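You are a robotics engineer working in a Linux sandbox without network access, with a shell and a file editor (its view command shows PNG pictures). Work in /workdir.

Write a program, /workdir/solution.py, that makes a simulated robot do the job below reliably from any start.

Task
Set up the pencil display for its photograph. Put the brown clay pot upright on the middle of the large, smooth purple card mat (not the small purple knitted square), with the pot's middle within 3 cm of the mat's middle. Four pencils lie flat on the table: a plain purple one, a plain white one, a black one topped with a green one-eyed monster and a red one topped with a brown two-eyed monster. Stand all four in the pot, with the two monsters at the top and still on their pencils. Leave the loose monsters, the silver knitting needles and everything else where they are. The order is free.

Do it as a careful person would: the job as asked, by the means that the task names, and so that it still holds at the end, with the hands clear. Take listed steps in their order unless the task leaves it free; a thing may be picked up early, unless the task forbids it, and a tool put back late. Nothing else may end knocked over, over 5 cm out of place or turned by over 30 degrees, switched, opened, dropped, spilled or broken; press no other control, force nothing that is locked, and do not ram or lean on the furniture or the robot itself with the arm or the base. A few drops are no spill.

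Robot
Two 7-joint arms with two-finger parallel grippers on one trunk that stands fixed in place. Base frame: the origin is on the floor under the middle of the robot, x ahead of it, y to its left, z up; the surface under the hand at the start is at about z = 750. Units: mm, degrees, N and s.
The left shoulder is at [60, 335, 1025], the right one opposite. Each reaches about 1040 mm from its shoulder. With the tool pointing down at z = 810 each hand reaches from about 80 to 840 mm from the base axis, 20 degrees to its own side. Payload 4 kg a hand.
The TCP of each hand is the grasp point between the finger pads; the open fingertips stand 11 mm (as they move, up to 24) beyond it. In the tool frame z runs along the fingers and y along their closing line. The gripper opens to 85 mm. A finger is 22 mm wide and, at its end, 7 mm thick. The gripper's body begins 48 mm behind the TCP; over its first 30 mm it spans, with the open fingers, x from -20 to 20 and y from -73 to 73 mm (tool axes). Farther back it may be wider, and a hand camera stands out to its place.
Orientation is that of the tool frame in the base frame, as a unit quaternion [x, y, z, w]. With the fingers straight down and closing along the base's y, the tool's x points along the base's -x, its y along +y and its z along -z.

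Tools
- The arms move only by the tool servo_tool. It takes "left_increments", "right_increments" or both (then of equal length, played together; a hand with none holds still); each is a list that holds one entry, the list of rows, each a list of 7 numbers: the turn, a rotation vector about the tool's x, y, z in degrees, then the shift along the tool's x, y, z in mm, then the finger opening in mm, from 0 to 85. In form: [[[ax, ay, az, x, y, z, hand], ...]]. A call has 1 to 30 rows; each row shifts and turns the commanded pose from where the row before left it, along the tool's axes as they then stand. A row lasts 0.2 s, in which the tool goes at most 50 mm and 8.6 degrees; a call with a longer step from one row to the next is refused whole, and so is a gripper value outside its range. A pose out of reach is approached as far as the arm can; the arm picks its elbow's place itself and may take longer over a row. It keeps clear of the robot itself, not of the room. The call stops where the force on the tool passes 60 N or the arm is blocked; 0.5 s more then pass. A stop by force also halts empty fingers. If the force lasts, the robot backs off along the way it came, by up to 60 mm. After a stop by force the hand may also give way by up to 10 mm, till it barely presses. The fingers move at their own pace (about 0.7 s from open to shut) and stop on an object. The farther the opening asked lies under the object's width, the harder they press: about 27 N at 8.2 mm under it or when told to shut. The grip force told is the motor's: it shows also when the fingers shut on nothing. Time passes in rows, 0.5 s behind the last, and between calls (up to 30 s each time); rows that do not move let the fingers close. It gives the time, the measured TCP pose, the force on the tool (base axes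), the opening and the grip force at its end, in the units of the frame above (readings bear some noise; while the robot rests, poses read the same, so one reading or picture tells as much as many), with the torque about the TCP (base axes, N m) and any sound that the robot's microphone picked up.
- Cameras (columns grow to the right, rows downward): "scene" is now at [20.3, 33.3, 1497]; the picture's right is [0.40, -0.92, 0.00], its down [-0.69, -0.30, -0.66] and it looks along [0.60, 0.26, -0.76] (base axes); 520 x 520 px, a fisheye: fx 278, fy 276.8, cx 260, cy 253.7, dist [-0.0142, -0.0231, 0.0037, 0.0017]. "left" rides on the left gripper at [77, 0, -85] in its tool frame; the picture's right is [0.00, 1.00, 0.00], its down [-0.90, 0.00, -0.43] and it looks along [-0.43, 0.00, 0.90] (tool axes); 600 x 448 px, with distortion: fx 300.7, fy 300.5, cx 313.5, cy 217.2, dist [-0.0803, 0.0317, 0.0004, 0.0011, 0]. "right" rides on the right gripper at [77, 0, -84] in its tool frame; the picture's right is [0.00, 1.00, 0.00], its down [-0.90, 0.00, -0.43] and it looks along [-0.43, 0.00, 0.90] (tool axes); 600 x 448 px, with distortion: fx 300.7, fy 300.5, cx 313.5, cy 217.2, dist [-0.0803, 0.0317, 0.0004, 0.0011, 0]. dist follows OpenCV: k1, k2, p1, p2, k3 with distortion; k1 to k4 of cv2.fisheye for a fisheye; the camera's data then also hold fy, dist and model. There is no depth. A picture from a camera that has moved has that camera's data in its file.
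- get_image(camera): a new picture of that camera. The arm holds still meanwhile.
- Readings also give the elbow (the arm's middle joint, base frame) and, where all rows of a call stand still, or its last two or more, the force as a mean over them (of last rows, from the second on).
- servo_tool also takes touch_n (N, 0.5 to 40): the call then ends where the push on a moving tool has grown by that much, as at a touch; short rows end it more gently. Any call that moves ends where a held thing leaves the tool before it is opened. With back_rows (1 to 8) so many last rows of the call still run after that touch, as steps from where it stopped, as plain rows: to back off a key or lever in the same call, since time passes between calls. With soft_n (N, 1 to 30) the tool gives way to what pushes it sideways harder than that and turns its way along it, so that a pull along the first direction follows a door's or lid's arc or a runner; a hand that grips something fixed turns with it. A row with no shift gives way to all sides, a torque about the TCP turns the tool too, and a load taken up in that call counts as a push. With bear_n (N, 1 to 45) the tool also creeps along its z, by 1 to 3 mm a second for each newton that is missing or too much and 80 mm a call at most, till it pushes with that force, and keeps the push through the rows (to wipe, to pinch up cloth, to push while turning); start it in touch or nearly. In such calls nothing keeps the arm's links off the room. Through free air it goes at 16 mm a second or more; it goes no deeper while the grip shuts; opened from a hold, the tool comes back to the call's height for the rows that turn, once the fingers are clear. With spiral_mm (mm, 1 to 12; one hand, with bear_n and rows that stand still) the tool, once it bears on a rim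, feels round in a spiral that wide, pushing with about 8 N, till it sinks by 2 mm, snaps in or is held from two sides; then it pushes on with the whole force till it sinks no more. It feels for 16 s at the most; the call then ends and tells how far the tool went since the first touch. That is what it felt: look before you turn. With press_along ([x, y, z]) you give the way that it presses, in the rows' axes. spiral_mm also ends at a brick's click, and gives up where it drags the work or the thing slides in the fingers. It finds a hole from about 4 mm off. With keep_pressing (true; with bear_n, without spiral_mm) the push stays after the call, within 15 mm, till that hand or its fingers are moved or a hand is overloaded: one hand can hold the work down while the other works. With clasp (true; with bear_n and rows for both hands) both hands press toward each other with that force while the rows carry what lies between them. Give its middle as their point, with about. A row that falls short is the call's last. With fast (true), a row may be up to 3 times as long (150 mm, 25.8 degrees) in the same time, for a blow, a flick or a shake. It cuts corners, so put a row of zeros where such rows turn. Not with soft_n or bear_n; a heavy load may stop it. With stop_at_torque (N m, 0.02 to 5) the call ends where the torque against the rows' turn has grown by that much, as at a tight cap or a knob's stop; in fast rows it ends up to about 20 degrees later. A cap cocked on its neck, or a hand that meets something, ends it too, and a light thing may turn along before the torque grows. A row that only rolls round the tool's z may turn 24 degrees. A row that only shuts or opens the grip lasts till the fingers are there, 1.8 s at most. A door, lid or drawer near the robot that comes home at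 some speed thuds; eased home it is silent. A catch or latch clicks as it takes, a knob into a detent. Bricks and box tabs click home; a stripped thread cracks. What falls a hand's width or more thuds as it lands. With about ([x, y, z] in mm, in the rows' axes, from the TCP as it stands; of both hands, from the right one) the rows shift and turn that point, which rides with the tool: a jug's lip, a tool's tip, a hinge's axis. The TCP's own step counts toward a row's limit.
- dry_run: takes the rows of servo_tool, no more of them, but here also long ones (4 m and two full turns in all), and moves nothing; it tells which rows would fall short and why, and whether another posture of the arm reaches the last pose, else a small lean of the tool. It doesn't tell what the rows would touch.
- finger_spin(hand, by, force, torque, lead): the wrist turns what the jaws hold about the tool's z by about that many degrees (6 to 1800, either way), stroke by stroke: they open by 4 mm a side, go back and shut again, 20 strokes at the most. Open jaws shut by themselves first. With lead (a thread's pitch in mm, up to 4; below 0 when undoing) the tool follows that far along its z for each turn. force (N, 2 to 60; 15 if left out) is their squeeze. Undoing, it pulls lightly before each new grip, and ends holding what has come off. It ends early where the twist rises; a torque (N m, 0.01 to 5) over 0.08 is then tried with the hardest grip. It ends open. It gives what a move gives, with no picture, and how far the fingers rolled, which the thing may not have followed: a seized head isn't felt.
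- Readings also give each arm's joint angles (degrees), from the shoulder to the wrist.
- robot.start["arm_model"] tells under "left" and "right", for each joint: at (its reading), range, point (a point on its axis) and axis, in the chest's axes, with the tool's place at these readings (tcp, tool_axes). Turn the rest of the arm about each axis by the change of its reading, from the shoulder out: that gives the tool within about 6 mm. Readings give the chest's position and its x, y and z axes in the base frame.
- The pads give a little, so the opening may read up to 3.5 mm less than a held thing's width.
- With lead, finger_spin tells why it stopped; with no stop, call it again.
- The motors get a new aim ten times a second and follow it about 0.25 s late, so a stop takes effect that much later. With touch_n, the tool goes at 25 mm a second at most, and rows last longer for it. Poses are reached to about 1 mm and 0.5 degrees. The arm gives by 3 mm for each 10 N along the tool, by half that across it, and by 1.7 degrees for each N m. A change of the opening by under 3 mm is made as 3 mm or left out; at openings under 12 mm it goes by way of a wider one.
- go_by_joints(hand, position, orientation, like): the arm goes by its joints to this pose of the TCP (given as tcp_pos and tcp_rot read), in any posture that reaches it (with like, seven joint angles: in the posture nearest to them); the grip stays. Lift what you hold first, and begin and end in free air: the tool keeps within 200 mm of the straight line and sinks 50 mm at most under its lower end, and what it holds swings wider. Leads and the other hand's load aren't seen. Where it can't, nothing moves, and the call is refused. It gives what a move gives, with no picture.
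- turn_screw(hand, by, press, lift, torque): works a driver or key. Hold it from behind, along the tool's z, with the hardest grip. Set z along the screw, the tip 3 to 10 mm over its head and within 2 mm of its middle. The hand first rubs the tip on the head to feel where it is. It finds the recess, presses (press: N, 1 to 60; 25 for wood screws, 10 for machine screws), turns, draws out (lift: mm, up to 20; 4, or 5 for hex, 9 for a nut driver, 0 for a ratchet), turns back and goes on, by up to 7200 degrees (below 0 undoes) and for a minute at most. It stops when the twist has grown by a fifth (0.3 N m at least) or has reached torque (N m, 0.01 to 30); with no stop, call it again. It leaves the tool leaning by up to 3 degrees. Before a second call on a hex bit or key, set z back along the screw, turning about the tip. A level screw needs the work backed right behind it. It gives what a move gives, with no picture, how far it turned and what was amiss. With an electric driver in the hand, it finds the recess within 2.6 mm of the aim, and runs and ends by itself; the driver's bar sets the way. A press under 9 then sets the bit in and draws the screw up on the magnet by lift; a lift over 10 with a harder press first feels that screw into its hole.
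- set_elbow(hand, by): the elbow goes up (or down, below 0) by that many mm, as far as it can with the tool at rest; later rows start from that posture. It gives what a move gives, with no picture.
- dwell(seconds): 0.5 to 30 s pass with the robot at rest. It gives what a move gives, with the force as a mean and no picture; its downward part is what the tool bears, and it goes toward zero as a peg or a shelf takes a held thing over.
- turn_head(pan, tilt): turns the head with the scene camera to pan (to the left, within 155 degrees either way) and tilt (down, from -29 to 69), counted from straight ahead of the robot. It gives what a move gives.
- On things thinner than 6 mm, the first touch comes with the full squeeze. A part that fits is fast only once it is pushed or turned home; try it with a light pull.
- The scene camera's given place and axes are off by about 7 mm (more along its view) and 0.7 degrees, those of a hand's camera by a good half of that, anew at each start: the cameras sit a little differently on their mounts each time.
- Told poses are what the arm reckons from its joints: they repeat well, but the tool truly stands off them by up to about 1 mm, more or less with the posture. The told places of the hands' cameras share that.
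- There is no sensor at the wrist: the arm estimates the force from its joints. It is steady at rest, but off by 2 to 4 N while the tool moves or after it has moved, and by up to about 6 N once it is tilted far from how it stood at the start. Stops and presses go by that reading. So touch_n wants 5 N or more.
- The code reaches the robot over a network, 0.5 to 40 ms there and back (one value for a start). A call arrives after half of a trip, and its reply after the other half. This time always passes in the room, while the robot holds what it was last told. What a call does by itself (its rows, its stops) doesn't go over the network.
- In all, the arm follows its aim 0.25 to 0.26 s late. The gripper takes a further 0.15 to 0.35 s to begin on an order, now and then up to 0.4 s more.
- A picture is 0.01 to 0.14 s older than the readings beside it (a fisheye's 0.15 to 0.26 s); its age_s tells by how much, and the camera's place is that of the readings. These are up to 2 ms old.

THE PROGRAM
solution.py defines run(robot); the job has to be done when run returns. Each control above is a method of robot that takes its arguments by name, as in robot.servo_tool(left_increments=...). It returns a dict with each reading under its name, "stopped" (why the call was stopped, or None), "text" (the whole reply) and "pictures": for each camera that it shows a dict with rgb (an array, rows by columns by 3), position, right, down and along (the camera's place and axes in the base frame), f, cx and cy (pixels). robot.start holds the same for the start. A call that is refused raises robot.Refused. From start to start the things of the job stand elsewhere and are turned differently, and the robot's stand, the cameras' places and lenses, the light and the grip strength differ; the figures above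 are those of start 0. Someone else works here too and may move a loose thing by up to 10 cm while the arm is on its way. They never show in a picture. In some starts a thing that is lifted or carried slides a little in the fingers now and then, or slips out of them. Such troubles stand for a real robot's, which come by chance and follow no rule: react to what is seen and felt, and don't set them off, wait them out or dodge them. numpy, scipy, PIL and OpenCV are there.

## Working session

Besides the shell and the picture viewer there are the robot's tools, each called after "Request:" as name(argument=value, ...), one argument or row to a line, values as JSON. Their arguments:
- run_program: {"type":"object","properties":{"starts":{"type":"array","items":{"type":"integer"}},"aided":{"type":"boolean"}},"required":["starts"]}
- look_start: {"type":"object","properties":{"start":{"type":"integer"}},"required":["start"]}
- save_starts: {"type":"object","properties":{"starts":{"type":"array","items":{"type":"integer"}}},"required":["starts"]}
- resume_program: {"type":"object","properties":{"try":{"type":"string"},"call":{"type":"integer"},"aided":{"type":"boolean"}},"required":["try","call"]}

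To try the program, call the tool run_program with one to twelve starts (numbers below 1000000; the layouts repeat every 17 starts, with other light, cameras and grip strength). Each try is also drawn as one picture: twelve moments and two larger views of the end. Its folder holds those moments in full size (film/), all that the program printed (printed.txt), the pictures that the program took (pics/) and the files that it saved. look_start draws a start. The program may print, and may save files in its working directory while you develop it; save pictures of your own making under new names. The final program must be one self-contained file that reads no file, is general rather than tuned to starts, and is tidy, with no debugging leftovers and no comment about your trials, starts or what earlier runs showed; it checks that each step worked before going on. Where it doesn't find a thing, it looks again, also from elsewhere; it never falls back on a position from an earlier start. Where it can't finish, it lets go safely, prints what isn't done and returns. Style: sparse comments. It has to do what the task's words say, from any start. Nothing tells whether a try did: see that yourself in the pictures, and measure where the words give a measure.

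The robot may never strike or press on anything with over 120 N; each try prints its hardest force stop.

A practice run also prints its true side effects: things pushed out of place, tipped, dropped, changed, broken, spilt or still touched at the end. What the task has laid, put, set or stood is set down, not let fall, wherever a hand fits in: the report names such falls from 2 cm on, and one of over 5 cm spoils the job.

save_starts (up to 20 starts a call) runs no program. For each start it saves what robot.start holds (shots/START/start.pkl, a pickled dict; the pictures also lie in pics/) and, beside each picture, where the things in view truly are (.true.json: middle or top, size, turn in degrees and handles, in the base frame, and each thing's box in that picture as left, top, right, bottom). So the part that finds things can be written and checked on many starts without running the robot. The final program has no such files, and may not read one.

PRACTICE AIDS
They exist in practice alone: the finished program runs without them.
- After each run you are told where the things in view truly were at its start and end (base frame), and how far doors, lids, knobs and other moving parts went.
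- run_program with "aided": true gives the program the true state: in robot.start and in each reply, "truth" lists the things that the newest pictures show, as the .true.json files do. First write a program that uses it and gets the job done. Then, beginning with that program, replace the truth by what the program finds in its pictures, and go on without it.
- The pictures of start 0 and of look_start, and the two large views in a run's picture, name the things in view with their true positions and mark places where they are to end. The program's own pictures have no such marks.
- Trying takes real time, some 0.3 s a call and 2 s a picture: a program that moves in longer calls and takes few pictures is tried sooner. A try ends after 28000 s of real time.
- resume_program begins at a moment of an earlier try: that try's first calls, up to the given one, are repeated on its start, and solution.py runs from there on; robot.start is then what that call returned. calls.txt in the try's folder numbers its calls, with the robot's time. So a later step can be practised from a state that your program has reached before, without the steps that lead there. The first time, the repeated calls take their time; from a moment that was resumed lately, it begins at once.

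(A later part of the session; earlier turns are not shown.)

```bash
cd /workdir && cat src/e_plan.py src/z_dbg.py build.sh
```

```text
@dataclass
class Grasp:
    hand: str
    position: np.ndarray
    frame: np.ndarray
    opening: float

    def backed(self, by):
        """The pose on the way in, so far before the grasp."""
        return self.position + by * unit(UP - self.frame[:, 2]), self.frame


def shortfall(room, wanted):
    return np.maximum(0, wanted - room)


def pencil_balls(pencil, tips, axes):
    """Centres and radii of balls that make up the pencil."""
    along = np.r_[np.arange(0, pencil.shaft + 1, 6.0), [pencil.shaft + MONSTER] * bool(pencil.monster)]
    return tips[..., None, :] + along[:, None] * axes[..., None, :], np.where(along > pencil.shaft + 1, MONSTER - 3, 4.0)


def display_balls(pot, standing):
    """Balls that make up the pot, if given, and the pencils in it."""
    parts = [pencil_balls(pencil, *line) for pencil, line in standing.items()]
    if pot is not None:
        parts += [(pot + ring(28, height, 16), np.full(16, 5.0)) for height in (25, 45, 61)]
    centres, radii = zip((np.zeros((1, 3)), np.zeros(1)), *parts)
    return np.vstack(centres), np.concatenate(radii)


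def hand_room(positions, frames, opening, balls, wall):
    """For each pose, the hand's distance to the balls and to the backdrop."""
    corners = positions[:, None] + hand_corners(opening) @ frames.transpose(0, 2, 1)
    gaps = hand_gap(balls[0], positions[:, None], frames, opening) - balls[1]
    return np.minimum(gaps.min(1), wall - corners[..., 0].max(1))


def clutter(view, points):
    """Share of the points that the view does not show against bare table."""
    seen = view.sample("seen", points)
    return (seen * (1 - view.sample("bare", points)) + 0.15 * (1 - seen)).mean(-1)


def holding_frames(held_axis, axes, forwards):
    """Tool frames that give the held pencil these axes, with the fingers pointing about forwards."""
    normal = np.cross(held_axis, [0, 1, 0]) * np.sign(held_axis[0])
    normals = unit(forwards - axes * (forwards * axes).sum(-1, keepdims=True))
    return np.stack([axes, np.cross(normals, axes), normals], -1) @ np.array([held_axis, np.cross(normal, held_axis), normal])


def cheapest(costs, limit, build):
    """The cheapest choice under the limit for which build gives a plan."""
    for i in np.argsort(costs)[:120]:
        plan = costs[i] < limit and build(i)
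        if plan:
            log('   plan cost %.1f' % costs[i], 'best %.1f' % costs.min()) #DBG
            return plan
    return None


def plan_pot_grasp(rig, view, pot, goal, standing):
    """A grasp round the pot's belly, from the side, that also serves at the goal."""
    choices = grid([1, -1], [20, 0, 40, -20, 60], [40, 52, 64])
    side, heading, lean = choices.T
    frames = np.array([tool_frame(-s * h, slope) for s, h, slope in choices])
    positions = pot + 33 * UP - 4 * frames[:, :, 2]
    fingers = grid([-12, 12], [-62, -52, -42, 42, 52, 62], [-25, -8, 12])
    room = np.min([hand_room(positions + by * unit(UP - frames[:, :, 2]), frames, OPEN,
                             display_balls(None, standing), rig.wall) for by in (0, 30, 70)], 0)
    costs = np.abs(heading - 20) / 20 + (lean - 40) / 8 - side * (pot[1] + goal[1]) / 200 + shortfall(room, 10) \
        + 20 * clutter(view, positions[:, None] + fingers @ frames.transpose(0, 2, 1))

    def build(i):
        grasp = Grasp(HANDS[int(side[i] < 0)], positions[i], frames[i], OPEN)
        poses = [grasp.backed(150), grasp.backed(0), (grasp.position + goal - pot + 30 * UP, grasp.frame)]
        return rig.arms[grasp.hand].postures(poses) and grasp

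    return cheapest(costs, 25, build)


def plan_pencil_grasp(rig, view, pencil, line, balls, retry):
    """A fingertip grasp on a lying pencil, from straight above where that can be reached."""
    tip, axis = line
    shifts = [0, -8, -18, -30] if pencil.monster else [0, -10, 10, -20, 22, -35, 35]
    choices = grid([1, -1], shifts, [30, 18], [0, 180], [0, 15, -15, 30, -30, 45, -45], [0, 12, -12])
    choices = choices[(choices[:, 5] == 0) | (choices[:, 2] < 20)]
    side, shift, opening, flip, pitch, roll = choices.T
    frames = Rotation.from_euler("ZYX", np.c_[azimuth(axis) + flip, pitch + 180, roll], degrees=True).as_matrix() @ turn("z", 180)
    spots = tip + (pencil.grip + shift)[:, None] * axis
    spots[:, 2] = TABLE + 3.8
    pinch = np.c_[7 * np.clip(-4 * frames[:, 2, 0], -1, 1), np.zeros(len(choices)), np.full(len(choices), 20.2)]
    positions = spots - (frames @ pinch[..., None])[..., 0]

    own = pencil_balls(pencil, tip, axis)
    room = np.min([hand_room(positions + by * unit(UP - frames[:, :, 2]), frames, 30, balls, rig.wall) for by in (0, 40, 90)], 0)
    if pencil.monster:
        room = np.minimum(room, 10 + hand_room(positions, frames, 30, (own[0][-1:], own[1][-1:]), 1e4))
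    corners = positions[:, None] + hand_corners(30) @ frames.transpose(0, 2, 1)
    behind = hand_corners(30)[:, 2] < -40
    prints = grid([-12, -4, 4, 12], [-1.0, -0.75, -0.5, 0.5, 0.75, 1.0], [0])
    prints = spots[:, None] + (prints * np.c_[np.ones(len(choices)), opening / 2 + 10, opening][:, None]) \
        @ turn("z", azimuth(axis)).T - 3 * UP
    costs = 3.0 * (side != SIDE[pencil.hand]) + np.abs(shift + 10 * (retry % 3)) / 8 + 1.5 * (opening < 30) + 4.0 * (flip > 0) \
        + np.abs(pitch) / 6 + np.abs(roll) / 1.5 + shortfall(room, 8) + 25 * clutter(view, prints) \
        + shortfall(corners[:, behind, 2].min(1) - TABLE, 20)
    reach = np.linalg.norm(positions - 300 * frames[:, :, 2] - np.c_[np.full(len(side), 60), 335 * side, np.full(len(side), 1025)], axis=1)

    def build(i):
        grasp = Grasp(HANDS[int(side[i] < 0)], positions[i], frames[i], opening[i])
        return rig.arms[grasp.hand].postures([grasp.backed(125), grasp.backed(0)]) and grasp

    return cheapest(costs + 100 * (reach > 760), 40, build)


@dataclass
class Insertion:
    """The tool frame, the tip's way from before the pot down to its floor, and the hand's shifts after it."""
    frame: np.ndarray
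    way: np.ndarray
    aside: np.ndarray
    back: np.ndarray

    def pose(self, held, stage):
        return self.way[stage] - self.frame @ held[0], self.frame


def plan_insertion(rig, hand, pencil, held, pot, standing, retry):
    """The pencil goes in leaning nearly as it will rest, if possible away from the fingers."""
    choices = grid(np.arange(-180, 180, 10), [5, 0, -5, 9], np.arange(-10, 61, 10))
    swing, offset, heading = choices.T
    toward, forwards = bearing(pencil.azimuth + swing), bearing(-SIDE[hand] * heading)
    axes = np.cos(np.radians(24)) * UP + np.sin(np.radians(24)) * toward
    frames = holding_frames(held[1], axes, forwards)
    lift = np.clip(87 + held[0][0] / held[1][0], 2, 15)
    floor = pot + (POT_FLOOR + lift) * UP - 12 * toward + offset[:, None] * np.cross(UP, toward)
    over = floor + 20 * toward + (80 - lift) * UP
    ways = np.stack([over - 115 * forwards + 25 * UP, over + 20 * UP, over, floor + (55 - lift) * axes, floor], 1)
    sideways = (toward * frames[:, :, 1]).sum(1)
    asides = 13 * sideways[:, None] * frames[:, :, 1]
    backs = unit(np.maximum(-frames[:, :, 2], [-1, -1, 0.1]))

    costs = np.abs(swing) / 20 + np.abs(offset - 5) / 5 + np.abs(heading - 20) / 20
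    costs = costs + 3 * bool(pencil.monster) * (1 - (toward * forwards).sum(1)) + 2 * retry * (costs < 0.8)
    balls, (centres, radii) = display_balls(pot, standing), display_balls(None, standing)
    crowding = np.zeros((3, len(choices)))
    carried = [(ways[:, 0] + ways[:, 1]) / 2, ways[:, 1], ways[:, 3], floor]
    for tips, opening in [(tips, 8) for tips in carried] + [(floor + asides + by * backs, pencil.release) for by in (0, 30)]:
        positions = tips - frames @ held[0]
        corners = positions[:, None] + hand_corners(opening) @ frames.transpose(0, 2, 1)
        floors = TABLE + np.interp(np.linalg.norm((corners - pot)[..., :2], axis=-1), [100, 200], [10, 45])
        room = np.minimum(hand_room(positions, frames, opening, balls, rig.wall), (corners[..., 2] - floors).min(1))
        crowding[0] = np.maximum(crowding[0], shortfall(room, 7) / 2)
    for tips in carried:
        mine, sizes = pencil_balls(pencil, tips, axes)
        gaps = np.linalg.norm(mine[:, :, None] - centres, axis=-1) - sizes[:, None] - radii
        bulky = (sizes[:, None] + radii > 10) | (mine[:, :, None, 2] > pot[2] + POT_HEIGHT + 25)
        crowding[1:] = np.maximum(crowding[1:], [shortfall(gaps.min((1, 2)), 1) / 5,
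                                                 shortfall(np.where(bulky, gaps, 99).min((1, 2)), 6) / 3])
        costs = costs + shortfall(rig.wall - (mine[..., 0] + sizes).max(1), 5) / 4

    def build(i):
        plan = Insertion(frames[i], ways[i], asides[i], backs[i])
        log('   insertion', choices[i], crowding[:, i]) #DBG
        return rig.arms[hand].postures([plan.pose(held, stage) for stage in (0, 2, 4)]) and plan

    return cheapest(costs + crowding.sum(0), 9 + 2 * retry, build)


def plan_lay_down(rig, views, hand, pencil, held):
    """A pose that lays the held pencil on a bare part of the table, within easy reach."""
    choices = grid(np.arange(380, 621, 20), np.arange(-200, 201, 20), np.arange(0, 360, 30))
    spots, axes = np.c_[choices[:, :2], np.full(len(choices), TABLE)], bearing(choices[:, 2])
    patch = grid(np.arange(-130, 101, 12), [-45, -30, -15, 0, 15, 30, 45])
    points = spots[:, None] + patch[:, [0]] * axes[:, None] + patch[:, [1]] * np.cross(UP, axes)[:, None]
    free = np.max([view.sample("bare", points) * view.sample("seen", points) for view in views], 0).mean(1)
    costs = 200 * (1 - free) + np.linalg.norm(spots[:, :2] - [500, 60 * SIDE[hand]], axis=1) / 100 \
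        + shortfall(points[..., 0].min(1), NEAR_EDGE + 60)
    slope = np.degrees(np.arctan(held[1][2] / held[1][0])) + np.sign(held[1][0]) * pencil.rise
    level = np.radians(np.clip(slope, -45, 45))
    frames = holding_frames(np.sign(held[1][0]) * np.array([np.cos(level), 0, np.sin(level)]), axes, -UP)

    def build(i):
        grasp = Grasp(hand, spots[i] + 28 * UP, frames[i], 30)
        return rig.arms[hand].postures([(grasp.position + 130 * UP, frames[i]), grasp.backed(0)]) and grasp

    return cheapest(costs, 1e3, build)


import pickle, time, traceback
np.set_printoptions(precision=1, suppress=True, linewidth=200)
def log(*a):
    with open('log.txt', 'a') as f: print(*a, file=f)
SPEC={'white':('blunt pencil',160),'purple':('blunt pencil',150),'black':('pencil',135),'red':('pencil',157)}
def _find(tr,name,L=None):
    for t in tr:
        if t['name']==name and 'centre' in t and (L is None or t['size'][2]==L): return t
_N=[0]; _look=Job.look
def look(self,hand):
    v=_look(self,hand); _N[0]+=1
    st=[f.name for f in traceback.extract_stack() if f.name not in('watch','look','wrapped','<listcomp>')][-1]
    tr=self.rig.state.get('truth')
    pickle.dump((v.picture,{k:x for k,x in self.rig.state.items() if k not in('pictures','text','truth')},tr,(*self.mount[hand],self.aim[hand])),open(f'{_N[0]:03d}_{st}_{hand}.pkl','wb'))
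    s=''
    if tr:
        for k,a in [('pot',('clay pot',))]+list(SPEC.items()):
            t=_find(tr,*a)
            if t: s+=f" {k}{tuple(int(x) for x in t['centre'])}/{t['tilt']}".replace(', ',',')
    log(f'  look {_N[0]} {st} {hand} t{self.rig.state["time"]:.0f}',s)
    return v
Job.look=look
def _wrap(name):
    f=getattr(Job,name)
    def wrapped(self,*a):
        log('>',name,*[getattr(x,'colour',x) for x in a if isinstance(x,(str,Pencil))],'t%.0f'%self.rig.state['time'],'cpu%.0f'%time.process_time())
        r=f(self,*a)
        if name in('inspect','place_pot','locate_mat'): log('   = mat',self.mat,'pot',self.pot,[(p.colour,round(float(azimuth(l[1]))),round(float(np.degrees(np.arccos(l[1][2]))))) for p,l in self.standing.items()])
        return r
    setattr(Job,name,wrapped)
for _n in('locate_mat','locate_pot','place_pot','inspect','move_pencil','stand','withdraw','lay_down','finish'): _wrap(_n)

_see=Job.see_held
def see_held(self,hand,pencil):
    r=_see(self,hand,pencil); tr=self.rig.state.get('truth'); t=tr and _find(tr,*SPEC[pencil.colour])
    if t:
        p,f=self.rig.pose(hand)
        log('   helderr',pencil.colour,(np.array(t['centre'])-p)@f-self.held[0]-self.held[1]*SPEC[pencil.colour][1]/2,'tilt%.0f'%(t['tilt']-np.degrees(np.arccos((f@self.held[1])[2]))),'held',*self.held,r)
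    return r
Job.see_held=see_held
#!/bin/bash
# build.sh dev | final
cd /workdir
if [ "$1" = final ]; then cat src/[a-f]_*.py | grep -v '#DBG$' | python -c "import sys,re; print(re.sub(r'\n{4,}','\n\n\n',sys.stdin.read()),end='')" > solution.py
else cat src/[a-f]_*.py src/z_dbg.py > solution.py; fi
python -m py_compile solution.py && wc -l solution.py
```

```bash
cd /workdir && cat src/f_job.py
```

```text
OVERVIEWS = ((400, 0), (620, 0), (850, 0), (420, 220), (420, -220), (650, 220), (650, -220), (850, 150), (850, -150))


class Job:
    def __init__(self, robot):
        self.rig = Rig(robot)
        self.gauge, self.mount, self.aim = {hand: [] for hand in HANDS}, {}, dict.fromkeys(HANDS, np.zeros(3))
        for hand in HANDS:
            self.calibrate(hand, robot.start["pictures"][hand])
        self.overviews, self.table_views = {}, []
        self.mat = self.pot = self.pot_view = self.held = None
        self.standing, self.released = {}, set()
        self.tries = dict.fromkeys(PENCILS, 0)
        self.inspected = self.just_placed = False

    def calibrate(self, hand, picture):
        self.gauge[hand].append(View(picture, *self.rig.pose(hand), OPEN))
        self.mount[hand] = mount_error(self.gauge[hand]), colour_cast(self.gauge[hand])

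    def look(self, hand):
        rig = self.rig
        picture = rig.call("get_image", camera=hand)["pictures"][hand]
        if len(self.gauge[hand]) < 3 and rig.width(hand) > OPEN - 1:
            self.calibrate(hand, picture)
        view = View(picture, *rig.pose(hand), rig.width(hand), *self.mount[hand], self.aim[hand])
        view.hide(*rig.pose(OTHER[hand]), hand_boxes(rig.width(OTHER[hand])))
        return view

    def overview(self, spot, hand):
        """A picture from high above this spot of the table."""
        hand = hand if spot[1] == 0 else HANDS[spot[1] < 0]
        eye = np.array([min(spot[0], 620), spot[1] + 40 * SIDE[hand] * (spot[1] == 0), TABLE + 390])
        frame = tool_frame(0, 12 + np.degrees(np.arctan2(spot[0] - eye[0], 390)))
        self.rig.travel(hand, (eye - frame @ CAMERA, frame))
        self.overviews[spot] = self.look(hand)
        return self.overviews[spot]

    def survey(self, name, find, hand):
        """What find sees in the stored overviews or else in new ones, with the view that showed it."""
        for spot in OVERVIEWS:
            try:
                view = self.overviews.get(spot) or self.overview(spot, hand)
            except Trouble:
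                continue
            found = find(view)
            if found is not None:
                return found, view
        self.overviews.clear()
        raise Trouble(f"the {name} is nowhere to be seen")

    def take_post(self, hand, side=48):
        """Brings the camera low beside the mat, where it sees the pot against the backdrop."""
        frame = tool_frame(-SIDE[hand] * (side + 8), 60, camera_up=False)
        eye = at_height(self.mat, TABLE + 175) - 360 * bearing(-SIDE[hand] * side)
        self.rig.travel(hand, (eye - frame @ CAMERA, frame))

    def watch(self, hand, side=48):
        self.take_post(hand, side)
        return self.look(hand)

    def locate_mat(self):
        self.table_views = [self.overview(spot, "right") for spot in OVERVIEWS[:3]]
        self.mat, _ = self.survey("mat", find_mat, "right")
        self.rig.wall, self.rig.middle = self.mat[0] + MAT_SIZE[0] / 2 + 15, self.mat[1]

    def locate_pot(self):
        self.pot, self.pot_view = self.survey("pot", lambda view: find_pot(view, view.eye + [100, 0, 0], 420), "right")

    def lose_pot(self):
        self.pot, self.inspected, self.just_placed = None, False, False
        self.overviews.clear()

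    def pot_is_placed(self):
        return self.pot is not None and np.linalg.norm(self.pot - self.mat) < (23 if self.released else 12)

    def see_pot(self, hand, span):
        """Where this hand's camera shows the pot; if pencils hide it, where it was."""
        self.pot_view = self.look(hand)
        pot = find_pot(self.pot_view, self.pot, span)
        return self.pot if pot is None and self.standing else pot

    def reach_pot(self):
        """Brings the open fingers round the pot, looking at every stage."""
        rig = self.rig
        for _ in range(6):
            grasp = plan_pot_grasp(rig, self.pot_view, self.pot, self.mat, self.standing)
            if not grasp:
                break
            rig.grip(grasp.hand, OPEN)
            rig.travel(grasp.hand, grasp.backed(150), grasp.backed(0), (grasp.position + self.mat - self.pot, grasp.frame))
            for by in (150, 75, 35, 0):
                stopped = by < 150 and rig.glide(grasp.hand, *grasp.backed(by), pace=12, touch_n=10)
                pot = self.see_pot(grasp.hand, 140)
                if stopped or pot is None or np.linalg.norm(pot - self.pot) > (12 if by == 150 else 5):
                    break
                grasp.position, self.pot = grasp.position + pot - self.pot, pot
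            else:
                return grasp
            rig.glide(grasp.hand, *grasp.backed(150))
            self.pot = self.see_pot(grasp.hand, 200)
            if self.pot is None:
                break
        self.lose_pot()
        raise Trouble("the pot is not where it can be grasped")

    def place_pot(self):
        rig = self.rig
        grasp = self.reach_pot()
        hand, hang = grasp.hand, self.pot - grasp.position
        self.inspected, rig.tall = False, None
        try:
            rig.grip(hand, 0)
            target = self.pot + 25 * UP
            for _ in range(30):
                if abs(rig.width(hand) - POT_WIDTH) > 8:
                    raise Trouble("the pot is not in the fingers")
                if rig.glide(hand, target - hang, grasp.frame, pace=12):
                    raise Trouble("carrying the pot was stopped")
                here = rig.pose(hand)[0] + hang
                foot = fit_pot(self.look(hand), here, 30)
                log('   carry', foot, foot is not None and foot - here, rig.width(hand)) #DBG
                if foot is not None and np.linalg.norm(foot - here) > 8:
                    hang, here = hang + foot - here, foot
                left = np.linalg.norm((self.mat - here)[:2])
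                if left < 3:
                    break
                target = at_height(here + (self.mat - here) * min(1, 70 / left) * (here[2] > TABLE + 16), TABLE + 25)
        finally:
            if abs(rig.width(hand) - POT_WIDTH) < 8:
                rig.lower(hand, TABLE - 10 - hang[2])
            rig.grip(hand, OPEN)
            grasp.position = rig.pose(hand)[0]
            rig.glide(hand, *grasp.backed(60), pace=12)
            rig.glide(hand, *grasp.backed(150))
            self.pot = at_height(grasp.position + hang, TABLE)
            self.pot, self.just_placed = self.see_pot(hand, 160), not self.standing
            if self.pot is None:
                self.lose_pot()

    def sight_pot(self):
        """Looks at the pot from both sides; gives the views and (hand, view, foot) where it shows."""
        views = [self.look(hand) for hand in HANDS]
        feet = [find_pot(view, self.pot, 140) for view in views]
        return views, [(hand, view, foot) for hand, view, foot in zip(HANDS, views, feet) if foot is not None]

    def inspect(self):
        """Finds the pot, the mat and the pencils that stand in the pot, from both sides."""
        rig = self.rig
        rig.tall = self.pot[:2]
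        for hand in sorted(HANDS, key=lambda h: -rig.pose(h)[0][0]):
            rig.grip(hand, OPEN)
            self.take_post(hand)
        views, sightings = self.sight_pot()
        if not sightings:
            self.lose_pot()
            raise Trouble("the pot is not seen upright on the mat")
        pot = cross_bearings([sighting[1:] for sighting in sightings])
        log('   pot', pot - self.pot, [s[2] - self.pot for s in sightings]) #DBG
        if self.just_placed and np.linalg.norm(pot - self.pot) < 8:
            for hand, view, foot in sightings:
                self.aim[hand] = self.aim[hand] + aim_error(view, foot + 33 * UP, self.pot + 33 * UP)
            log('   aim', np.degrees(list(self.aim.values()))) #DBG
            pot = self.pot
        self.pot, self.pot_view, self.just_placed = pot, views[0], False
        mats = [(view, mat) for view, mat in zip(views, map(find_mat, views)) if mat is not None]
        if len(mats) == 2 and np.linalg.norm(cross_bearings(mats) - self.mat) > 10:
            self.mat = cross_bearings(mats)
        self.standing = {}
        for side in (None, 15, 30):
            if side:
                views.append(self.watch(HANDS[side > 20], side))
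            for pencil in self.released - set(self.standing):
                line = find_standing(views, pencil, self.pot)
                log('   standing?', pencil.colour, find_standing.last) #DBG
                if line:
                    self.standing[pencil] = line
            if len(self.standing) == len(self.released):
                break
        if len(self.standing) < len(self.released):
            self.overviews.clear()
        self.released, self.inspected = set(self.standing), True

    def reach_pencil(self, pencil):
        """Brings the open fingertips down to the table round a lying pencil, looking at every stage."""
        rig = self.rig

        def find(view, span=420, middle=None):
            fit = find_lying(view, pencil, view.eye + [100, 0, 0] if middle is None else middle, span)
            return fit[1:] if fit and fit[0] > 0.3 else None

        line, view = self.survey(f"{pencil.colour} pencil", find, pencil.hand)
        balls, planned = display_balls(self.pot, self.standing), None
        for _ in range(8):
            grasp = plan_pencil_grasp(rig, view, pencil, line, balls, self.tries[pencil] - 1)
            if not grasp:
                raise Trouble(f"the {pencil.colour} pencil cannot be grasped where it lies")
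            hand = grasp.hand
            rig.grip(hand, grasp.opening)
            rig.travel(hand, grasp.backed(125), grasp.backed(0))
            if planned and planned.hand == hand and np.linalg.norm(planned.position - grasp.position) < 25 \
                    and angle_between(planned.frame, grasp.frame) < 10:
                line = self.descend(grasp, pencil, line)
                if line:
                    return grasp, line
                rig.glide(hand, *grasp.backed(125))
            planned, view = grasp, self.look(hand)
            line = find(view, 220, grasp.position)
            if line is None:
                break
        self.overviews.clear()
        raise Trouble(f"the {pencil.colour} pencil is no longer where it was")

    def descend(self, grasp, pencil, line):
        """The pencil's line once the fingertips touch the table, or None if it is not between them."""
        rig, hand = self.rig, grasp.hand
        for by in (55, 16, 0):
            if by:
                stopped = rig.glide(hand, *grasp.backed(by), pace=15, touch_n=8)
            else:
                rig.glide(hand, grasp.position + 7 * UP, grasp.frame, pace=5, touch_n=8)
                rig.lower(hand, grasp.position[2] - 7)
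                stopped = rig.pose(hand)[0][2] > grasp.position[2] + 3.5
                log('   touch', rig.pose(hand)[0] - grasp.position) #DBG
                rig.shift(hand, 0.7 * UP)
            spot = line[0] + pencil.grip * line[1]
            fit = fit_lying(self.look(hand), pencil, spot, azimuth(line[1]), pencil.grip, 0)
            log('   descend', by, fit_lying.last[-1], fit and fit[1] + pencil.grip * fit[2] - spot) #DBG
            if stopped or not fit:
                return None
            aside = (fit[1] + pencil.grip * fit[2] - spot) @ grasp.frame[:, 1]
            if abs(aside) > 5 or abs(wrap(azimuth(fit[2]) - azimuth(line[1]))) > 5:
                return None
            grasp.position, line = grasp.position + aside * grasp.frame[:, 1] * (by > 0), fit[1:]
        return line

    def hold(self, hand, pencil, held):
        ends = np.array([0, pencil.shaft + 2 * MONSTER * bool(pencil.monster)])
        self.rig.load[hand] = held[0] + ends[:, None] * held[1]

    def let_go(self, hand, opening):
        self.rig.grip(hand, opening)
        self.rig.load[hand] = np.zeros((0, 3))

    def holds_pencil(self, hand):
        return self.rig.opening[hand] == 0 and 3.5 < self.rig.width(hand) < 10

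    def move_pencil(self, pencil):
        """Picks the pencil up and stands it in the pot, or lays it down again if it sits badly in the fingers."""
        rig = self.rig
        grasp, (tip, axis) = self.reach_pencil(pencil)
        hand = grasp.hand
        rig.grip(hand, 0)
        position, frame = rig.pose(hand)
        self.held = (tip - position) @ frame * [1, 0, 1], unit(axis @ frame * [1, 0, 1])
        log('   held', self.held, rig.width(hand)) #DBG
        try:
            if not self.holds_pencil(hand):
                self.let_go(hand, grasp.opening)
            self.hold(hand, pencil, self.held)
            rig.glide(hand, *grasp.backed(110 if pencil.monster else 145), pace=15)
            if not self.holds_pencil(hand):
                raise Trouble(f"the {pencil.colour} pencil is not in the fingers")
            self.stand(hand, pencil)
        finally:
            if self.holds_pencil(hand):
                self.lay_down(hand, pencil)
            self.let_go(hand, OPEN)
            if pencil not in self.released:
                self.overviews.clear()

    def see_held(self, hand, pencil):
        """Measures the held pencil with the other hand's camera; tells whether it or the pot has shifted."""
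        if not self.holds_pencil(hand):
            raise Trouble(f"the {pencil.colour} pencil left the fingers")
        for side in (48, 28):
            view = self.watch(OTHER[hand], side)
            held = find_held(view, pencil, *self.rig.pose(hand), self.held)
            log('   see_held', find_held.last) #DBG
            if held:
                break
        else:
            raise Trouble(f"the {pencil.colour} pencil is not seen in the fingers")
        before, self.held = self.held, held
        self.hold(hand, pencil, held)
        pot = find_pot(view, self.pot, 140)
        drift = np.zeros(3) if pot is None else pot - self.pot
        log('   drift', drift) #DBG
        if np.linalg.norm(drift) > 12:
            self.pot, self.inspected = pot, False
            self.standing = {other: (tip + drift, axis) for other, (tip, axis) in self.standing.items()}
            return True
        return held[1] @ before[1] < np.cos(np.radians(6)) or np.linalg.norm(held[0] - before[0]) > 16

    def stand(self, hand, pencil):
        rig, jams = self.rig, 0
        for _ in range(6):
            plan = plan_insertion(rig, hand, pencil, self.held, self.pot, self.standing, jams + (self.tries[pencil] > 2))
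            if not plan:
                raise Trouble(f"the {pencil.colour} pencil sits badly in the fingers")
            rig.travel(hand, *[plan.pose(self.held, stage) for stage in (0, 2, 4)])
            if self.see_held(hand, pencil):
                continue
            self.inspected = False
            try:
                for stage, pace, check in ((1, 20, True), (2, 10, False), (3, 8, True), (4, 5, False)):
                    goal = plan.pose(self.held, stage)
                    if rig.glide(hand, *goal, pace, touch_n=6) and self.holds_pencil(hand):
                        rig.glide(hand, *goal, 3, touch_n=5)
                    short = np.linalg.norm(rig.pose(hand)[0] - goal[0])
                    jams += short > 15
                    if short > 15 or check and self.see_held(hand, pencil):
                        break
                else:
                    self.let_go(hand, pencil.release)
                    rig.shift(hand, plan.aside, pace=5)
                    return
            finally:
                self.withdraw(hand, pencil, plan)
        raise Trouble(f"the {pencil.colour} pencil does not go into the pot")

    def withdraw(self, hand, pencil, plan):
        """Leaves the pot, drawing the pencil out first if it is still held."""
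        rig = self.rig
        position, frame = rig.pose(hand)
        if self.holds_pencil(hand):
            tip, axis = position + frame @ self.held[0], frame @ self.held[1]
            if axis[2] > 0.7 and tip[2] < TABLE + POT_HEIGHT:
                rig.shift(hand, axis * (TABLE + POT_HEIGHT + 6 - tip[2]) / axis[2], pace=8)
            rise = shortfall((rig.pose(hand)[0] + frame @ self.held[0])[2], TABLE + POT_HEIGHT + 40)
            rig.shift(hand, rise * UP, pace=12)
        if self.holds_pencil(hand):
            rig.shift(hand, plan.way[0] - plan.way[1], pace=15)
        else:
            self.released.add(pencil)
            self.let_go(hand, pencil.release)
            rig.shift(hand, 40 * plan.back, pace=8)
            rig.shift(hand, 90 * plan.back + 20 * UP)

    def lay_down(self, hand, pencil):
        rig = self.rig
        place = plan_lay_down(rig, self.table_views, hand, pencil, self.held)
        if not place:
            raise Trouble("there is no place to lay the pencil")
        rig.travel(hand, (place.position + 130 * UP, place.frame), place.backed(0))
        rig.glide(hand, place.position + 50 * UP, pace=10, touch_n=6)
        rig.lower(hand, TABLE + 10)
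        rig.shift(hand, 1.5 * UP)
        self.let_go(hand, place.opening)
        rig.glide(hand, *place.backed(125), pace=15)

    def step(self):
        """Does the next thing that is needed; false once there is none."""
        if self.mat is None:
            self.locate_mat()
        elif self.pot is None:
            self.locate_pot()
        elif not self.inspected and (self.released or self.pot_is_placed()):
            self.inspect()
        elif not self.pot_is_placed():
            self.place_pot()
        else:
            waiting = [pencil for pencil in PENCILS if pencil not in self.standing and self.tries[pencil] < 6]
            if not waiting:
                return False
            self.tries[waiting[0]] += 1
            self.move_pencil(waiting[0])
        return True

    def finish(self):
        for hand in HANDS:
            self.rig.park(hand)
        undone = [f"the {pencil.colour} pencil is not in the pot" for pencil in PENCILS if pencil not in self.standing]
        if self.mat is None or not self.pot_is_placed():
            undone.insert(0, "the pot is not on the middle of the mat")
        print("Not done: " + "; ".join(undone) if undone else "The display is set up.")


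def run(robot):
    job, troubles = Job(robot), 0
    job.rig.park("left")
    for _ in range(60):
        try:
            if troubles > 14 or not job.step():
                break
        except (Trouble, robot.Refused) as trouble:
            troubles += 1
            print(f"Looking again: {trouble}")
            log('TROUBLE', trouble) #DBG
    job.finish()
```

```bash
cd /workdir && cat sm.py lg.sh lk.py tl.py t_h2.py t_w.py st_h.py; ls runs | tail -30; ls runs/011_start5 | head -80
```

```text
# sm.py NNN : compact summary of a batch
import sys,glob,re,numpy as np
for d in sorted(glob.glob(f'runs/{sys.argv[1]}_*'),key=lambda d:int(d.split('start')[1])):
    L=open(d+'/log.txt').read().splitlines(); out=[]; last={}; hist={}
    for i,l in enumerate(L):
        if l.startswith('  look'):
            for k,x,y,z,t in re.findall(r'(\w+)\((-?\d+),(-?\d+),(-?\d+)\)/(\d+)',l):
                p=np.array([x,y,z],float); q=last.get(k)
                if q is not None and 'place_pot' not in l and max(p[2],q[0][2])<(790 if k=='pot' else 780) and np.linalg.norm(p-q[0])>12: out.append(f'{i}:MOVE {k} {q[0].astype(int)}>{p.astype(int)}')
                last[k]=(p,int(t))
        elif l.startswith('TROUBLE'): out.append(f'{i}:'+l[12:60])
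        elif 'REFUSED' in l: out.append(f'{i}:REFUSED')
        elif 'stopped:' in l and 'force on the tool changed' not in l: out.append(f'{i}:'+l[12:80])
        elif 'helderr' in l and l.endswith('True'): out.append(f'{i}:slip '+l.split()[1]+' '+l.split('held ')[1])
        elif l.startswith('> lay_down'): out.append(f'{i}:lay')
    pot=last.get('pot')
    print(d[5:],L[-1][:8],*[f'{k[0]}{k[-1]}:{np.degrees(np.arctan2(*(v[0]-pot[0])[1::-1])):.0f}/{v[1]}/z{v[0][2]:.0f}' for k,v in last.items() if k!='pot'],'|',' | '.join(out)[:900])
#!/bin/bash
# lg.sh RUN FROM TO : log lines (compact)
sed -n "${2:-1},${3:-9999}p" runs/$1/log.txt | sed -e 's/, dtype=float32//g; s/array(//g; s/stopped: stopped in row/STOP row/; s/the force on the tool changed by as much.*/touch/; s/  */ /g' | cut -c1-${4:-190}
# lk.py RUN COLS n1 n2 ... : montage of looks -> /tmp/a.png   (n+mask adds a mask tile)
from tl import *
run=sys.argv[1]; tiles=[]
for a in sys.argv[3:]:
    r=run
    if ':' in a: r,a=a.split(':')
    n,*ms=a.split('+'); f=glob.glob(f'runs/{r}/{int(n):03d}_*.pkl')[0]; v=W(f)
    im=v.picture['rgb'].copy(); cv2.putText(im,f[5:],(5,15),0,0.5,(255,0,0),1); tiles.append(im)
    for m in ms: tiles.append(np.repeat(np.clip(v.masks[m]*170,0,255)[...,None],3,2))
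show(tiles,int(sys.argv[2]))
import pickle,glob,sys,time,json,numpy as np,cv2
from PIL import Image
np.set_printoptions(precision=1,suppress=True,linewidth=200)
def log(*a): print(*a)
exec(''.join(open(f).read() for f in sorted(glob.glob('/workdir/src/[a-w]_*.py'))))
def V(f):
    p,st,tr=pickle.load(open(f,'rb')); h=f[:-4].split('_')[-1]
    v=View(p,np.array(st[h+'_tcp_pos']),Rotation.from_quat(st[h+'_tcp_rot']).as_matrix(),st[h+'_grip_width']); v.truth=tr; v.hand=h; v.file=f; v.st=st
    return v
def find(tr,name,L=None):
    for t in tr:
        if t['name']==name and 'centre' in t and (L is None or t['size'][2]==L): return t
def show(tiles,cols,path='/tmp/a.png'):
    t=list(tiles)
    while len(t)%cols: t.append(t[0]*0)
    Image.fromarray(np.vstack([np.hstack(t[i:i+cols]) for i in range(0,len(t),cols)]).astype(np.uint8)).save(path)
CAL=pickle.load(open('/workdir/cal.pkl','rb')); TINT={}
def VC(f):
    p,st,tr=pickle.load(open(f,'rb')); h=f[:-4].split('_')[-1]; run='/'.join(f.split('/')[:2]); s=int(run.split('start')[1])
    if (s,h) not in TINT: TINT[s,h]=colour_cast([View(pickle.load(open(f'shots/{s}/start.pkl','rb'))['pictures'][h],np.zeros(3),np.eye(3),85)])
    v=View(p,np.array(st[h+'_tcp_pos']),Rotation.from_quat(st[h+'_tcp_rot']).as_matrix(),st[h+'_grip_width'],CAL[run,h],TINT[s,h]); v.truth=tr; v.hand=h; v.file=f; v.st=st
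    return v
SPEC={'white':('blunt pencil',160,None),'purple':('blunt pencil',150,None),'black':('pencil',135,'one-eyed monster topper'),'red':('pencil',157,'two-eyed monster topper')}
def W(f):
    p,st,tr,cal=pickle.load(open(f,'rb')); h=f[:-4].split('_')[-1]
    pose=lambda h:(np.array(st[h+'_tcp_pos']),Rotation.from_quat(st[h+'_tcp_rot']).as_matrix())
    v=View(p,*pose(h),st[h+'_grip_width'],*cal); v.other=pose(OTHER[h]); v.hide(*v.other,hand_boxes(st[OTHER[h]+'_grip_width'])); v.truth=tr; v.hand=h; v.file=f; v.st=st
    return v
from tl import *
for f in sorted(glob.glob(f'runs/{sys.argv[1]}*/*see_held*')):
    v=W(f); t=find(v.truth,'blunt pencil',160)
    if t and t['centre'][2]>860:
        g=find_held(v,PENCILS[0],*v.other,(np.array([-100,0,20.]),np.array([1.,0,0])))
        print(f,find_held.last,g and (np.array(t['centre'])-v.other[0])@v.other[1]-g[0]-80*g[1])
from tl import *
tiles=[]
for a in sys.argv[1:]:
    r,n=a.split(':'); f=glob.glob(f'runs/{r}/{int(n):03d}_*')[0]
    v=W(f); t=find(v.truth,'blunt pencil',160); c=np.array(t['centre']); ax=v.other[1][:,0]; ac=unit(np.cross(ax,c-v.eye))
    print(f,pickle.load(open(f,'rb'))[3][1]*100)
    for s in(-50,-20,60):
        px=v.project(c+s*ax+np.arange(-8,9,2.)[:,None]*ac).round().astype(int); print(s,*v.picture['rgb'][px[:,1],px[:,0]])
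    p=v.project(c); tiles.append(cv2.resize(cv2.getRectSubPix(v.picture['rgb'],(200,200),(float(p[0]),float(p[1]))),None,fx=2,fy=2))
show(tiles,4)
import sys,glob,re,numpy as np
from collections import defaultdict
np.set_printoptions(precision=1,suppress=True,linewidth=200)
R=defaultdict(list); P=defaultdict(list)
for d in sorted(glob.glob(f'runs/{sys.argv[1]}_*')):
    k=0
    for l in open(d+'/log.txt'):
        nums=lambda s:[float(x) for x in re.findall(r'-?\d+\.?\d*',s)]
        if l.startswith('   held '): prior=nums(l); k=0
        if 'helderr' in l:
            c=l.split()[1]; n=nums(l); R[c,min(k,2)].append(n[:4])
            if k==0: P[c].append([n[4]+n[0]-prior[0], n[4]+n[0]])
            k+=1
for k in sorted(R): a=np.array(R[k]); print(k,len(a),np.median(a,0),a.min(0),a.max(0))
for k in P: print(k,np.array(P[k]).T)
006_start4
006_start5
007_start10
007_start11
007_start12
007_start13
007_start3
007_start5
007_start6
007_start7
007_start8
007_start9
008_start0
009_start0
009_start1
009_start2
009_start3
010_start1
010_start2
010_start3
011_start10
011_start11
011_start12
011_start13
011_start4
011_start5
011_start6
011_start7
011_start8
011_start9
001_overview_right.pkl
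002_overview_right.pkl
003_overview_right.pkl
004_see_pot_right.pkl
005_see_pot_right.pkl
006_see_pot_right.pkl
007_see_pot_right.pkl
008_place_pot_right.pkl
009_place_pot_right.pkl
010_place_pot_right.pkl
011_place_pot_right.pkl
012_place_pot_right.pkl
013_place_pot_right.pkl
014_place_pot_right.pkl
015_see_pot_right.pkl
016_sight_pot_left.pkl
017_sight_pot_right.pkl
018_reach_pencil_right.pkl
019_descend_right.pkl
020_descend_right.pkl
021_descend_right.pkl
022_see_held_left.pkl
023_see_held_left.pkl
024_overview_right.pkl
025_overview_right.pkl
026_reach_pencil_right.pkl
027_descend_right.pkl
028_descend_right.pkl
029_descend_right.pkl
030_overview_right.pkl
031_overview_right.pkl
032_reach_pencil_right.pkl
033_descend_right.pkl
034_descend_right.pkl
035_descend_right.pkl
036_see_held_left.pkl
037_see_held_left.pkl
038_see_held_left.pkl
039_see_held_left.pkl
040_overview_right.pkl
041_reach_pencil_right.pkl
042_descend_right.pkl
043_descend_right.pkl
044_descend_right.pkl
045_see_held_left.pkl
046_see_held_left.pkl
047_overview_right.pkl
048_reach_pencil_right.pkl
049_reach_pencil_right.pkl
050_descend_right.pkl
051_descend_right.pkl
052_descend_right.pkl
053_see_held_left.pkl
054_see_held_left.pkl
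055_see_held_left.pkl
056_overview_right.pkl
057_reach_pencil_right.pkl
058_reach_pencil_right.pkl
059_descend_right.pkl
060_descend_right.pkl
061_descend_right.pkl
062_see_held_left.pkl
063_see_held_left.pkl
064_see_held_left.pkl
065_sight_pot_left.pkl
066_sight_pot_right.pkl
067_reach_pencil_left.pkl
068_descend_left.pkl
069_descend_left.pkl
070_descend_left.pkl
071_see_held_right.pkl
072_see_held_right.pkl
073_see_held_right.pkl
074_sight_pot_left.pkl
075_sight_pot_right.pkl
076_reach_pencil_left.pkl
077_descend_left.pkl
078_descend_left.pkl
079_descend_left.pkl
080_see_held_right.pkl
```

```bash
cd /workdir && python t_w.py 011_start5:22 011_start5:23 011_start5:36 011_start5:38 011_start11:19 011_start11:20 011_start5:62 011_start5:64
```

```text
runs/011_start5/022_see_held_left.pkl [-5.3  1.5]
-50 [216 235 254] [219 238 254] [224 240 253] [196 202 200] [136 134 126] [131 130 123] [167 174 177] [225 241 254] [225 242 255]
-20 [229 250 255] [232 250 255] [234 250 255] [216 224 223] [138 139 133] [122 123 121] [146 152 156] [237 253 255] [237 255 255]
60 [246 253 254] [246 255 254] [246 255 255] [225 233 233] [148 152 149] [129 129 128] [149 144 134] [241 234 209] [255 251 220]
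runs/011_start5/023_see_held_left.pkl [-5.3  1.5]
-50 [255 255 234] [255 255 236] [255 255 248] [255 255 249] [208 208 199] [151 145 137] [163 156 142] [255 255 233] [255 255 231]
-20 [252 252 228] [255 255 231] [255 255 240] [255 255 247] [202 200 191] [156 153 144] [171 168 153] [255 255 230] [254 254 230]
60 [255 255 233] [254 255 231] [255 255 237] [255 255 244] [212 216 208] [161 163 157] [159 156 144] [219 213 193] [255 255 229]
runs/011_start5/036_see_held_left.pkl [-5.3  1.5]
-50 [197 215 233] [197 215 231] [203 216 223] [199 205 203] [136 135 126] [114 110 105] [163 169 173] [204 221 235] [206 222 237]
-20 [209 226 240] [213 228 241] [213 227 235] [188 195 193] [127 126 121] [102 103 102] [138 145 147] [208 222 231] [215 232 242]
60 [224 238 244] [224 238 243] [225 234 234] [194 199 192] [142 143 139] [109 108 103] [138 135 123] [227 220 193] [239 228 198]
runs/011_start5/038_see_held_left.pkl [-5.3  1.5]
-50 [210 229 250] [215 233 252] [234 247 255] [229 236 236] [156 158 153] [116 117 115] [136 144 147] [212 230 245] [218 238 255]
-20 [216 234 252] [221 239 254] [224 240 252] [229 236 234] [129 127 117] [117 114 106] [166 176 180] [226 242 248] [237 254 255]
60 [248 255 255] [247 255 255] [246 255 254] [233 241 238] [177 179 175] [120 116 111] [151 144 133] [250 242 213] [255 250 217]
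runs/011_start11/019_see_held_left.pkl [5.1 0.3]
-50 [231 230 247] [230 230 246] [241 236 244] [234 224 221] [173 158 146] [153 136 125] [164 153 151] [237 231 243] [244 242 255]
-20 [248 245 255] [249 245 254] [255 251 255] [250 239 237] [172 154 143] [157 140 130] [171 156 153] [251 246 253] [251 248 254]
60 [255 255 255] [255 255 255] [255 251 251] [208 198 193] [161 145 137] [152 131 121] [219 193 167] [254 233 200] [255 244 205]
runs/011_start11/020_see_held_left.pkl [5.1 0.3]
-50 [255 255 228] [255 255 229] [255 255 236] [255 250 238] [211 192 178] [186 165 152] [224 208 190] [255 255 228] [255 255 227]
-20 [254 252 223] [255 253 227] [255 255 235] [255 251 241] [216 197 183] [186 166 152] [228 214 194] [255 252 225] [255 253 224]
60 [254 251 219] [255 254 227] [255 254 236] [237 225 217] [192 174 165] [181 161 151] [227 207 185] [255 251 219] [255 250 218]
runs/011_start5/062_see_held_left.pkl [-5.3  1.5]
-50 [206 225 241] [207 225 241] [215 228 236] [182 185 180] [120 117 107] [119 117 109] [159 167 171] [209 225 238] [211 228 245]
-20 [218 235 250] [220 236 248] [227 238 243] [197 201 199] [104 101  94] [110 110 108] [175 185 190] [217 233 242] [221 238 251]
60 [233 242 243] [238 240 231] [240 236 217] [178 178 169] [117 116 112] [111 107 102] [187 180 162] [245 235 206] [245 233 202]
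runs/011_start5/064_see_held_left.pkl [-5.3  1.5]
-50 [ 80 186 219] [ 85 181 211] [128 196 216] [220 244 246] [195 203 199] [ 97 107 109] [ 85 114 123] [ 86 174 203] [ 78 185 219]
-20 [ 77 186 217] [ 80 184 216] [134 202 219] [206 240 243] [183 190 183] [ 93 107 110] [ 91 134 148] [ 85 176 205] [ 81 185 218]
60 [ 80 187 218] [ 83 186 215] [143 205 224] [196 236 248] [180 190 189] [114 127 125] [104 139 147] [ 91 180 207] [ 83 184 213]
```

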